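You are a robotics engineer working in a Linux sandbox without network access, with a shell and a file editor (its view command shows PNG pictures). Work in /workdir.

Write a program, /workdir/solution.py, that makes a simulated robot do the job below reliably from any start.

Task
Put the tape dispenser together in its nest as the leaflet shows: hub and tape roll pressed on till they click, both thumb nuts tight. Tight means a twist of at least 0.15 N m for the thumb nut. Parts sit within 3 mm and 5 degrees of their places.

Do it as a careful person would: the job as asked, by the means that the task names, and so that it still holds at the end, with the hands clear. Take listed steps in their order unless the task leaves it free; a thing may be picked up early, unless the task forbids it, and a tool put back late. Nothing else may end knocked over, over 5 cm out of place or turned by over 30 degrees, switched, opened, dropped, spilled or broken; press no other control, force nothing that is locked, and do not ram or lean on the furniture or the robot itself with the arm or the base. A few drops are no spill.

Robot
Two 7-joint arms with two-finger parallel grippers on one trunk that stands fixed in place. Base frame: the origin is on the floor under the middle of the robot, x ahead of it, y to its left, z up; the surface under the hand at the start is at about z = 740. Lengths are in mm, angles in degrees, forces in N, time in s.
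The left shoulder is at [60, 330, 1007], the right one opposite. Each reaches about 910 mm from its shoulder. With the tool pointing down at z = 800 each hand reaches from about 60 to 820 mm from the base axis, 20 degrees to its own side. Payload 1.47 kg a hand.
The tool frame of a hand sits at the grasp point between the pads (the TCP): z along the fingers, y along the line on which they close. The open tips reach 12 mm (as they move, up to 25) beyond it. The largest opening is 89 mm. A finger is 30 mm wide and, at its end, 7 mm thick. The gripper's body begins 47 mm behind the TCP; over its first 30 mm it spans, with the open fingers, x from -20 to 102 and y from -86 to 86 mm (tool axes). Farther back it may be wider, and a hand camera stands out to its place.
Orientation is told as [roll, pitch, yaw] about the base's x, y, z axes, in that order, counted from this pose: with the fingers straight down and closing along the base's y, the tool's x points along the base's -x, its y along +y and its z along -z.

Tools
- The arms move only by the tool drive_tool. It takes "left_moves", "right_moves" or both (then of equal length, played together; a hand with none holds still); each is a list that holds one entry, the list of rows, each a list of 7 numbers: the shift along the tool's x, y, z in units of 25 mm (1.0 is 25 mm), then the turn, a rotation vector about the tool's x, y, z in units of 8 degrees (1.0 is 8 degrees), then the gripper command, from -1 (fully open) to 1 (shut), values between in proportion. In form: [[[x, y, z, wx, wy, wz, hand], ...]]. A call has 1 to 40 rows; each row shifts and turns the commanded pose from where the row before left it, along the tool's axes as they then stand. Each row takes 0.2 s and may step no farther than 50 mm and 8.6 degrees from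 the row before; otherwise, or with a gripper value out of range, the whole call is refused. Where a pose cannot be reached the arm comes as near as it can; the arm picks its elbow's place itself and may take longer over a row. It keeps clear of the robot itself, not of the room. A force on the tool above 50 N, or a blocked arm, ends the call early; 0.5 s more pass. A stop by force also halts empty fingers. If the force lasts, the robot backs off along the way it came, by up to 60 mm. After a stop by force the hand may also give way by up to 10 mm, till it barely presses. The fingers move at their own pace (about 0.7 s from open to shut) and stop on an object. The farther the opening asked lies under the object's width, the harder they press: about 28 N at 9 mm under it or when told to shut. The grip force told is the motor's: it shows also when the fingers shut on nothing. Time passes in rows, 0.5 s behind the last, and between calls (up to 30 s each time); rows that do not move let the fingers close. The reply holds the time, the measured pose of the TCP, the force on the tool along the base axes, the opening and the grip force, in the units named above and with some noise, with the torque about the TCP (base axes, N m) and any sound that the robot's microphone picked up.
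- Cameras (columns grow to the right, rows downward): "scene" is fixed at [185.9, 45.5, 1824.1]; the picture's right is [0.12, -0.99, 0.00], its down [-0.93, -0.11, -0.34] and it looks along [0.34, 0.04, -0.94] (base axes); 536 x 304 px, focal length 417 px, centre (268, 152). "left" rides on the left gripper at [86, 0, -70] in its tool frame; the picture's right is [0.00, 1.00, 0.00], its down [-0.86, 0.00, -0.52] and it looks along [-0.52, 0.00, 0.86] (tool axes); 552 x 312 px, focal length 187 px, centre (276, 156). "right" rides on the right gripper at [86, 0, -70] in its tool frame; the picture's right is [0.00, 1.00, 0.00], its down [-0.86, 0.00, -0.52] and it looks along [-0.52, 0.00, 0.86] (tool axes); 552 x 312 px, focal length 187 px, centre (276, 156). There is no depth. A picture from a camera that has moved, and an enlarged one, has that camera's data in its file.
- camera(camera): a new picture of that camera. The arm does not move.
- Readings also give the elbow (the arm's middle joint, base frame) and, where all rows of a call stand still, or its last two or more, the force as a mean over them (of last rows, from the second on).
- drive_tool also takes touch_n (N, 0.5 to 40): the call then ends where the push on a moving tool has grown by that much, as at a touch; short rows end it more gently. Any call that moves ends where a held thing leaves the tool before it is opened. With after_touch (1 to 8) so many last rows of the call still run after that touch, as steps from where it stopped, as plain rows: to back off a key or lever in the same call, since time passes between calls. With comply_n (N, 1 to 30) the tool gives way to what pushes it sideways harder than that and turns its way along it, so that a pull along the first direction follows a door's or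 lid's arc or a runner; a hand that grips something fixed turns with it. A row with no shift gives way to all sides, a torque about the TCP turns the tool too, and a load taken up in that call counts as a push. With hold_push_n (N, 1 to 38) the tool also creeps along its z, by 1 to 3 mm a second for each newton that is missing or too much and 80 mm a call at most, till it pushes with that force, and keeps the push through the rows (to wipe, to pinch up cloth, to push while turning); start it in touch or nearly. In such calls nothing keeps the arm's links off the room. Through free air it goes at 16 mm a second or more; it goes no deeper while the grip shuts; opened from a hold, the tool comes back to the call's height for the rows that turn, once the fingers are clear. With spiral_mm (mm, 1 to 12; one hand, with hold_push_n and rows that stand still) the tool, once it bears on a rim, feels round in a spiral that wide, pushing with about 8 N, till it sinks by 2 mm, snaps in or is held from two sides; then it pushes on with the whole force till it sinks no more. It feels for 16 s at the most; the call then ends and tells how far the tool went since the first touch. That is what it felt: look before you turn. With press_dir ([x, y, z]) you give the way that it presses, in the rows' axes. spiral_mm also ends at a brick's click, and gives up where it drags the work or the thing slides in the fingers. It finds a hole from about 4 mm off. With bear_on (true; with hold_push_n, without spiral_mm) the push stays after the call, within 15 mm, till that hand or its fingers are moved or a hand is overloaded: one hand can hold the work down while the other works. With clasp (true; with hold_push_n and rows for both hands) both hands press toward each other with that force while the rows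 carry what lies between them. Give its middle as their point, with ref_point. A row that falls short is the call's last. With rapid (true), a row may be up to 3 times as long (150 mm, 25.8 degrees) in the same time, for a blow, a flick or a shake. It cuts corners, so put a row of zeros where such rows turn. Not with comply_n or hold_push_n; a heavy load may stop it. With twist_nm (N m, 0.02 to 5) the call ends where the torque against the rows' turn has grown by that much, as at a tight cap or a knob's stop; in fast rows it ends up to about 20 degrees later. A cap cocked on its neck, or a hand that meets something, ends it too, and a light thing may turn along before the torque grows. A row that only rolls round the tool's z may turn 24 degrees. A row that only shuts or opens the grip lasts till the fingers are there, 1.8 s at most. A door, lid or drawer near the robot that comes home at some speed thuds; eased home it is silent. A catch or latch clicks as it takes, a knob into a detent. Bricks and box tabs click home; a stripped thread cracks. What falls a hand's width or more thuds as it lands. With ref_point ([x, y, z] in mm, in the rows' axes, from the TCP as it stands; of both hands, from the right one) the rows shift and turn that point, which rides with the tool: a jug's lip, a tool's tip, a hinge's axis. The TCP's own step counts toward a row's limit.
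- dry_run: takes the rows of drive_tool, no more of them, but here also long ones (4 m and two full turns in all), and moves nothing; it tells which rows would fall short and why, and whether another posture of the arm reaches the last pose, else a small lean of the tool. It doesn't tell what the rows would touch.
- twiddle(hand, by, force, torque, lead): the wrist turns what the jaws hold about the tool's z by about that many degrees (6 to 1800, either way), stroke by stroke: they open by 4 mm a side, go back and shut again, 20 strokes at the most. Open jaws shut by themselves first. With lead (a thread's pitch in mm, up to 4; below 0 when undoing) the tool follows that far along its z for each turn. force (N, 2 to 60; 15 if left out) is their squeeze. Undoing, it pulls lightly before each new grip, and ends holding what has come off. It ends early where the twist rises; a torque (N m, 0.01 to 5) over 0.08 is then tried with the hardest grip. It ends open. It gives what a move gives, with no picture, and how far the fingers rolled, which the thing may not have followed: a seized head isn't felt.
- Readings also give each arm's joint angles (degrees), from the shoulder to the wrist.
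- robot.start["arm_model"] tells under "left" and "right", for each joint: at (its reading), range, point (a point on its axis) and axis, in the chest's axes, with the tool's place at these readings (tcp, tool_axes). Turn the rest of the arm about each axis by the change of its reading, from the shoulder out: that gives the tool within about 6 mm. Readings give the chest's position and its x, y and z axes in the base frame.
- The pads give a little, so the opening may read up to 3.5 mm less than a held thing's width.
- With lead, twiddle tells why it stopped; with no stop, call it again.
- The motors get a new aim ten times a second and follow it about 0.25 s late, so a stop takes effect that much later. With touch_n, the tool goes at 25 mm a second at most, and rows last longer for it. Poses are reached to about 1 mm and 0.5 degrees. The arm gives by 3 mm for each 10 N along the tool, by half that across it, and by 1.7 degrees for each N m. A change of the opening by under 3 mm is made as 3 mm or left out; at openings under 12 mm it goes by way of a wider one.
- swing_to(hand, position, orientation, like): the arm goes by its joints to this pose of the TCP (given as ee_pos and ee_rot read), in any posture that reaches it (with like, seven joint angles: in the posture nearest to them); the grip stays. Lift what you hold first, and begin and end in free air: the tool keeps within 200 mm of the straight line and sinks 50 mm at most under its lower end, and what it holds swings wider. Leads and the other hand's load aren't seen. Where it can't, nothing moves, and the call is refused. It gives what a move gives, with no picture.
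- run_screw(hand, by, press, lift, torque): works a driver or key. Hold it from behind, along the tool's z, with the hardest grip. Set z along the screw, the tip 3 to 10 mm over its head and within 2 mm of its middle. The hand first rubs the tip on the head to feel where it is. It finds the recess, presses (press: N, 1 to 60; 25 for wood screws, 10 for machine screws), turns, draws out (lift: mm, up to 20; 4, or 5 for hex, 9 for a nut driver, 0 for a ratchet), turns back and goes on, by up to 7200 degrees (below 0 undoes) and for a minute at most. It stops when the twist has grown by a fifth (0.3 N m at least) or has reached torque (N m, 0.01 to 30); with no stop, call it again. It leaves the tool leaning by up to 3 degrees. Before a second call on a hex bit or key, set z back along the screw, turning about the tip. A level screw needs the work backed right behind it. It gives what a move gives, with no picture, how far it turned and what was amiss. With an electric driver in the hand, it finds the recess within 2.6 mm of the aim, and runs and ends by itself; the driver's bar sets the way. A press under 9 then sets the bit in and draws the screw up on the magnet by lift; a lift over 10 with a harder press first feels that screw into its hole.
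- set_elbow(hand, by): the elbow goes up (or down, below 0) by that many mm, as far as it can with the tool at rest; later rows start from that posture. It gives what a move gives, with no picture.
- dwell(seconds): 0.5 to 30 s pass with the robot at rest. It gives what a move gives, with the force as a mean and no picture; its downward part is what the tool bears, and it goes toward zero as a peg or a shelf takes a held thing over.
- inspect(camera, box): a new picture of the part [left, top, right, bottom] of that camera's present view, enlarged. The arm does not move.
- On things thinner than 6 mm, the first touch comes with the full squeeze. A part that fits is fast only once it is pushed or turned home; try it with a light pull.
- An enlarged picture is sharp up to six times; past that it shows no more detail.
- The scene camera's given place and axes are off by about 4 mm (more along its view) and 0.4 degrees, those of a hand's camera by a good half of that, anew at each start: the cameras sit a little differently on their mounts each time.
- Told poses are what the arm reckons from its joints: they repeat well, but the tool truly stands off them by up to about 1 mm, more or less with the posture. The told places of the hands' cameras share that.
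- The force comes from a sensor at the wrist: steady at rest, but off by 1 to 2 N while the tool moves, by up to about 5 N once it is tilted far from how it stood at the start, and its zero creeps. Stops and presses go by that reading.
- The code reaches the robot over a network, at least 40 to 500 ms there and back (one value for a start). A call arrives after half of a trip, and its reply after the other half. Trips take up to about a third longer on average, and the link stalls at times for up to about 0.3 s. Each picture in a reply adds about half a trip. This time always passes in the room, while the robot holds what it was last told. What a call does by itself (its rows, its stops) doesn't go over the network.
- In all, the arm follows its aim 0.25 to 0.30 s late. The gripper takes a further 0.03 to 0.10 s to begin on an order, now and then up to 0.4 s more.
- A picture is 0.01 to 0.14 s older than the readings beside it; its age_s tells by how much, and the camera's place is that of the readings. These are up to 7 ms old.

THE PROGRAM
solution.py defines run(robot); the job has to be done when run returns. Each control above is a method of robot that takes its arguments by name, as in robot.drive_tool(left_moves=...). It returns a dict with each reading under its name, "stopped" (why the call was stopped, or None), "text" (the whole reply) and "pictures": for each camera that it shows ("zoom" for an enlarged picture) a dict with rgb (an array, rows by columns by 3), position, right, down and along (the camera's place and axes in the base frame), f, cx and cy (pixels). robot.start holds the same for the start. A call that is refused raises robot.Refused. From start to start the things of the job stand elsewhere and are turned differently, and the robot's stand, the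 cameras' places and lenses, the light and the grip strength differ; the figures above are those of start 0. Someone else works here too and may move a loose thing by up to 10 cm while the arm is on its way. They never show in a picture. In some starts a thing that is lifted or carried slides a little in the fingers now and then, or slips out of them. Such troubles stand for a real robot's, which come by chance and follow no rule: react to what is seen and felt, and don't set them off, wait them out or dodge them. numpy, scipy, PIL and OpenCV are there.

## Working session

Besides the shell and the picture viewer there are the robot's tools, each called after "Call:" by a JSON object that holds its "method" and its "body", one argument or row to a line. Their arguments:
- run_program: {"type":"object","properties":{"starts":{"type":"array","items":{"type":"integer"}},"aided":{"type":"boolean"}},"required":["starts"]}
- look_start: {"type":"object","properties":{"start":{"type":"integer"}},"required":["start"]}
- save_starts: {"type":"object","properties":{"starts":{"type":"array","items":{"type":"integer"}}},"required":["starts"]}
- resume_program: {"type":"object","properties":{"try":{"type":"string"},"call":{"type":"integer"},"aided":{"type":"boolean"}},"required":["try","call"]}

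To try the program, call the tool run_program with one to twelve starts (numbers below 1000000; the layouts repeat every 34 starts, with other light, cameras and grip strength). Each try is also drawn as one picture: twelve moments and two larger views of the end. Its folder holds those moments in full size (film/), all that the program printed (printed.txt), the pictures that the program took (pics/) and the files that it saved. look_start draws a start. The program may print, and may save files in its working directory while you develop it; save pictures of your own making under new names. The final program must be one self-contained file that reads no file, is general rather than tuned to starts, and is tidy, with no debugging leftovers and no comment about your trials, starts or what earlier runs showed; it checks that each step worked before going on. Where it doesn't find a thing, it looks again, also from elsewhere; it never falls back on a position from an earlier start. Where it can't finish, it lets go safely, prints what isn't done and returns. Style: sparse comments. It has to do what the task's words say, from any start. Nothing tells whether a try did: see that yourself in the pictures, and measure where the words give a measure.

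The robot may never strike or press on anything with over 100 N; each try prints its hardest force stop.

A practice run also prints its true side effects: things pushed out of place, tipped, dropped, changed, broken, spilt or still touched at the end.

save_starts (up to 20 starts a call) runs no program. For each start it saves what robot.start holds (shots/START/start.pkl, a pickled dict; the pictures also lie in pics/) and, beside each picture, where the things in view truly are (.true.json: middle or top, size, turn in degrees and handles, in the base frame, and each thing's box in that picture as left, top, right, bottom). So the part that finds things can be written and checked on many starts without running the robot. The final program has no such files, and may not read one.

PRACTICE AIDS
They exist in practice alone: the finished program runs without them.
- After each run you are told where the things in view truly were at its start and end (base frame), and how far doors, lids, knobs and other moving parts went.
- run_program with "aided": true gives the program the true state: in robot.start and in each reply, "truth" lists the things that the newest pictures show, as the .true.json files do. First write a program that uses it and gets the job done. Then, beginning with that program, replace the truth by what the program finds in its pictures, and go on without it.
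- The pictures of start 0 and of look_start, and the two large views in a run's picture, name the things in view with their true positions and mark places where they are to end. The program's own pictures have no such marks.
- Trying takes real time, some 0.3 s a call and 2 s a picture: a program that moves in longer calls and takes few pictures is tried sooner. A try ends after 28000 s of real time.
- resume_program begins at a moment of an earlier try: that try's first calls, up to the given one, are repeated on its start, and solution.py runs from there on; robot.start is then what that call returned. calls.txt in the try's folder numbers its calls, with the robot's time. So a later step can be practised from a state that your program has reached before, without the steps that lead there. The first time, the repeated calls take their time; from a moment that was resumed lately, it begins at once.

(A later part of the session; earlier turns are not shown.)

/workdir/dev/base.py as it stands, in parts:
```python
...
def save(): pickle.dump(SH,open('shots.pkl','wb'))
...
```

View /workdir/runs/135_start238/film.png

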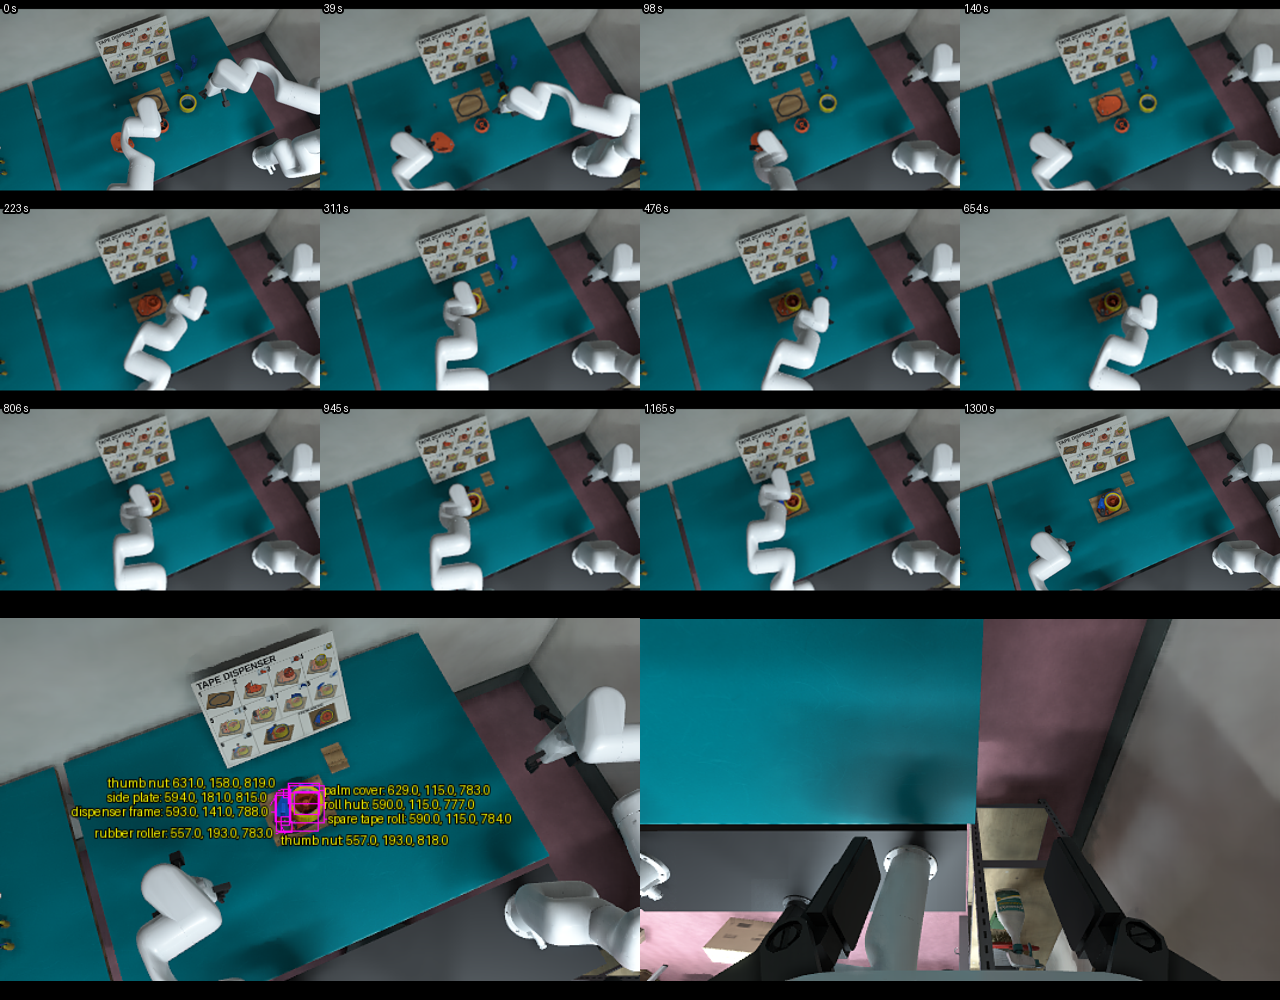

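View /workdir/runs/135_start235/film.png

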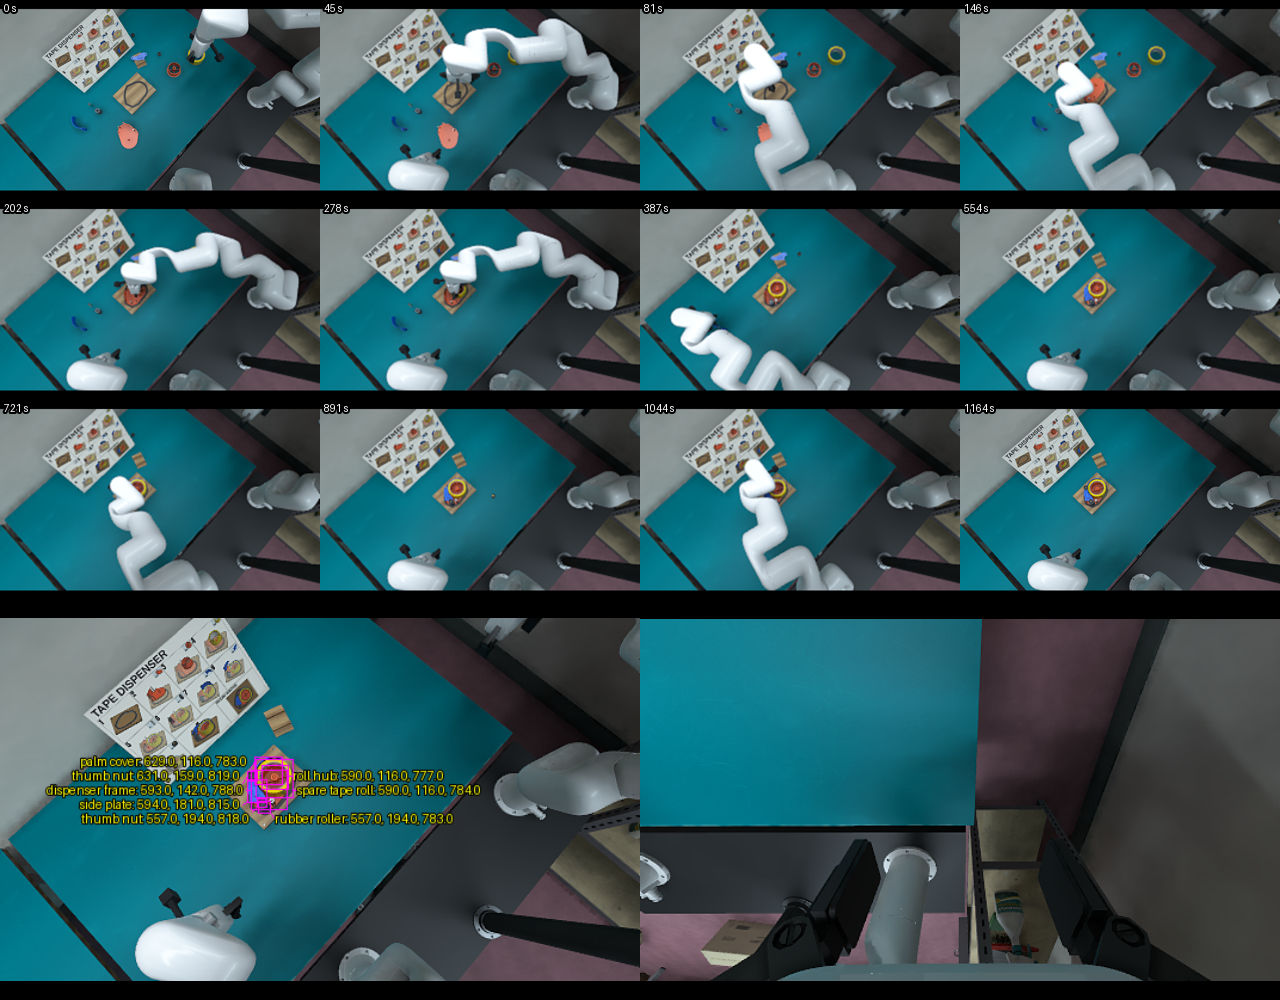

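```bash
cd /workdir; for r in runs/134_* runs/135_*; do echo "$r: $(ls $r/pics | grep -c png) pics; scene: $(ls $r/pics | grep scene | grep png | tr '\n' ' ')"; done; grep -v "drive_tool$\|swing_to$\|camera$\|inspect$" runs/135_start235/calls.txt | head; grep -n "#" solution.py | cut -c1-150; grep -n "^import\|^from\|print(" solution.py
```

```text
runs/134_start229: 102 pics; scene: 000_scene.png 
runs/134_start230: 113 pics; scene: 000_scene.png 
runs/134_start231: 119 pics; scene: 000_scene.png 
runs/134_start232: 104 pics; scene: 000_scene.png 
runs/135_start233: 157 pics; scene: 000_scene.png 
runs/135_start234: 108 pics; scene: 000_scene.png 
runs/135_start235: 112 pics; scene: 000_scene.png 
runs/135_start236: 118 pics; scene: 000_scene.png 
runs/135_start237: 102 pics; scene: 000_scene.png 
runs/135_start238: 129 pics; scene: 000_scene.png 
13:# ---------------------------------------------------------------- geometry
195:# ---------------------------------------------------------------- the dispenser
292:NUT_COLLAR = [(face(12, circle(8)), PLAIN)]  # shows only on a nut that lies upside down
302:# ---------------------------------------------------------------- vision
304:# Each colour's range of hue, and its least chroma as a share of the brightness plus a margin.
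629:# ---------------------------------------------------------------- arms
854:# ---------------------------------------------------------------- the job
864:# Where the fingertips take each part, the heading of the held faces, their distance and the room to let go.
873:# The grip on a toppled part, and how far past its point a corner of the fingers reaches.
876:# Each part with its seat in the frame, in the leaflet's order.
880:# How far over its seat a part meets its post, and how far over it the fingers let it go.
884:THREAD = 6  # turns of 1 mm that a thumb nut runs down
905:        for slant in (0, 10, -10, 16, -16):  # a hand that leans sideways reaches farther, but one finger bites less
978:    # ------------------------------------------------------------ getting about
1008:    # ------------------------------------------------------------ looking
1180:    # ------------------------------------------------------------ planning
1250:    # ------------------------------------------------------------ handling
1370:    # ------------------------------------------------------------ driving home
1529:    # ------------------------------------------------------------ the whole
1607:            if thing.pose is not None or thing.kind is not NUT:  # a nut can lie hidden under the plate
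1:from collections import namedtuple
2:from functools import cached_property
3:from itertools import groupby, product
5:import cv2
6:import numpy as np
7:from scipy.optimize import least_squares
8:from scipy.spatial.transform import Rotation
1623:                print(f"The {arm.side} arm is not parked: {trouble}.")
1631:        print(f"Stopped: {trouble}.")
1634:    print(f"Not done: {', '.join(left)}." if left else "The dispenser is assembled.")
```

```bash
cd /workdir; cat > /tmp/m.py <<'E'
import sys,glob,os
from PIL import Image,ImageDraw
r,a,b,out=sys.argv[1],float(sys.argv[2]),float(sys.argv[3]),sys.argv[4]
fs=sorted(glob.glob(r+'/pics/*.png'))
fs=fs[int(a*len(fs)):int(b*len(fs))][:48]
W,H=230,130
im=Image.new('RGB',(W*6,H*((len(fs)+5)//6)))
for i,f in enumerate(fs):
    t=Image.open(f).convert('RGB').resize((W,H)); ImageDraw.Draw(t).text((2,2),os.path.basename(f),fill='yellow')
    im.paste(t,(W*(i%6),H*(i//6)))
im.save(out)
E
python /tmp/m.py runs/135_start233 0.40 0.72 /tmp/m233.png; python /tmp/m.py runs/135_start238 0.42 0.80 /tmp/m238.png; cmp solution.py runs/135_start238/solution.py && echo same
```

```text
same
```

View /tmp/m233.png

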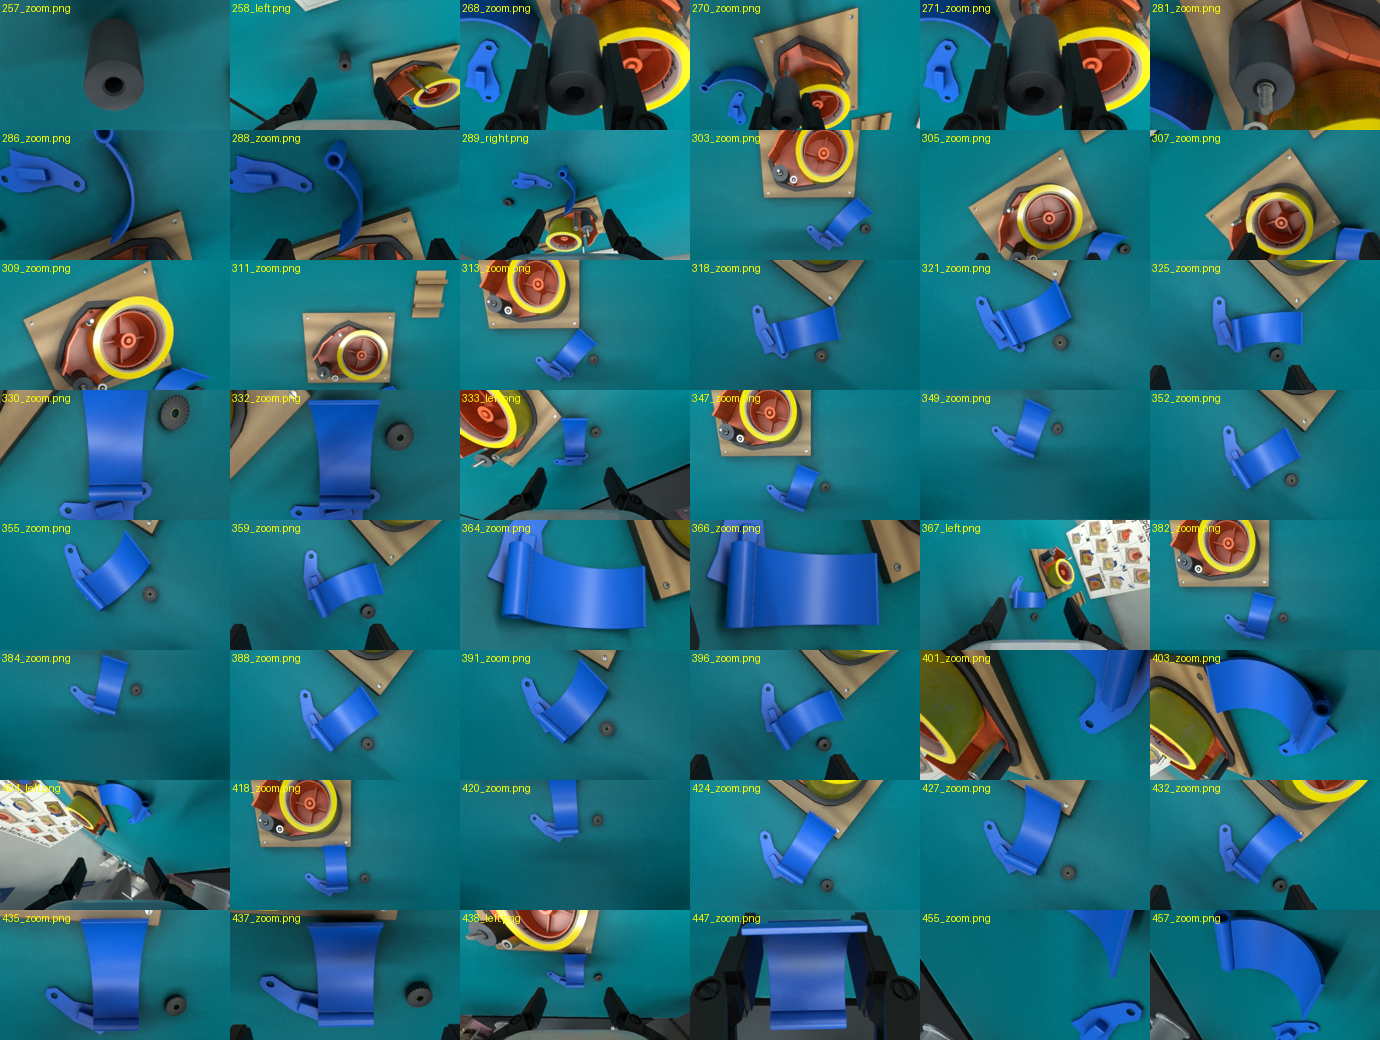

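View /tmp/m238.png

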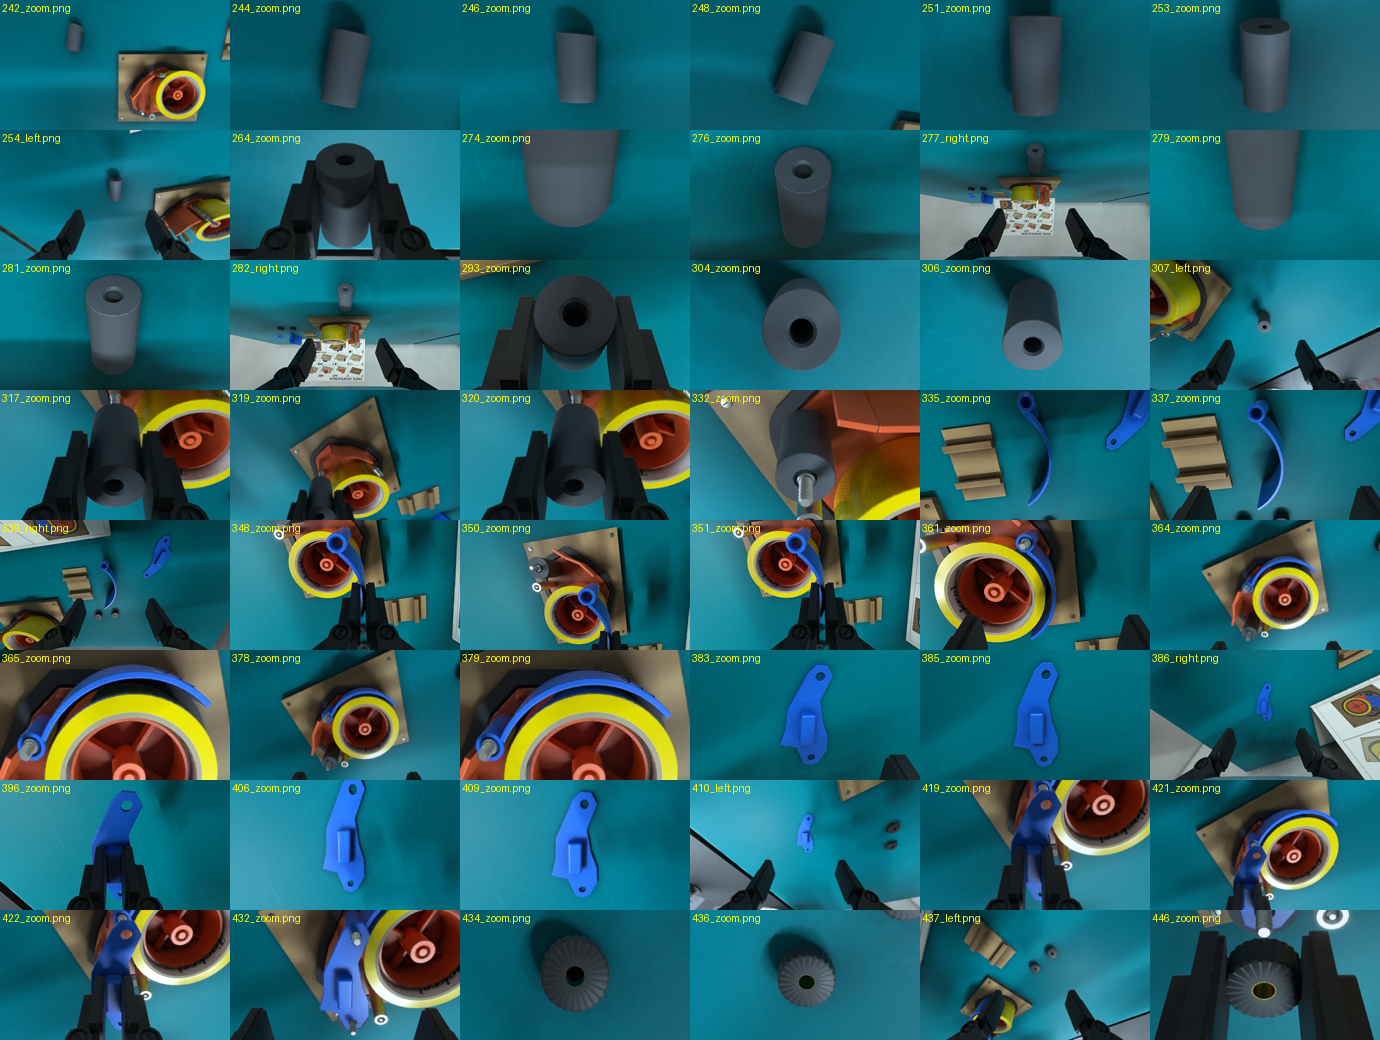

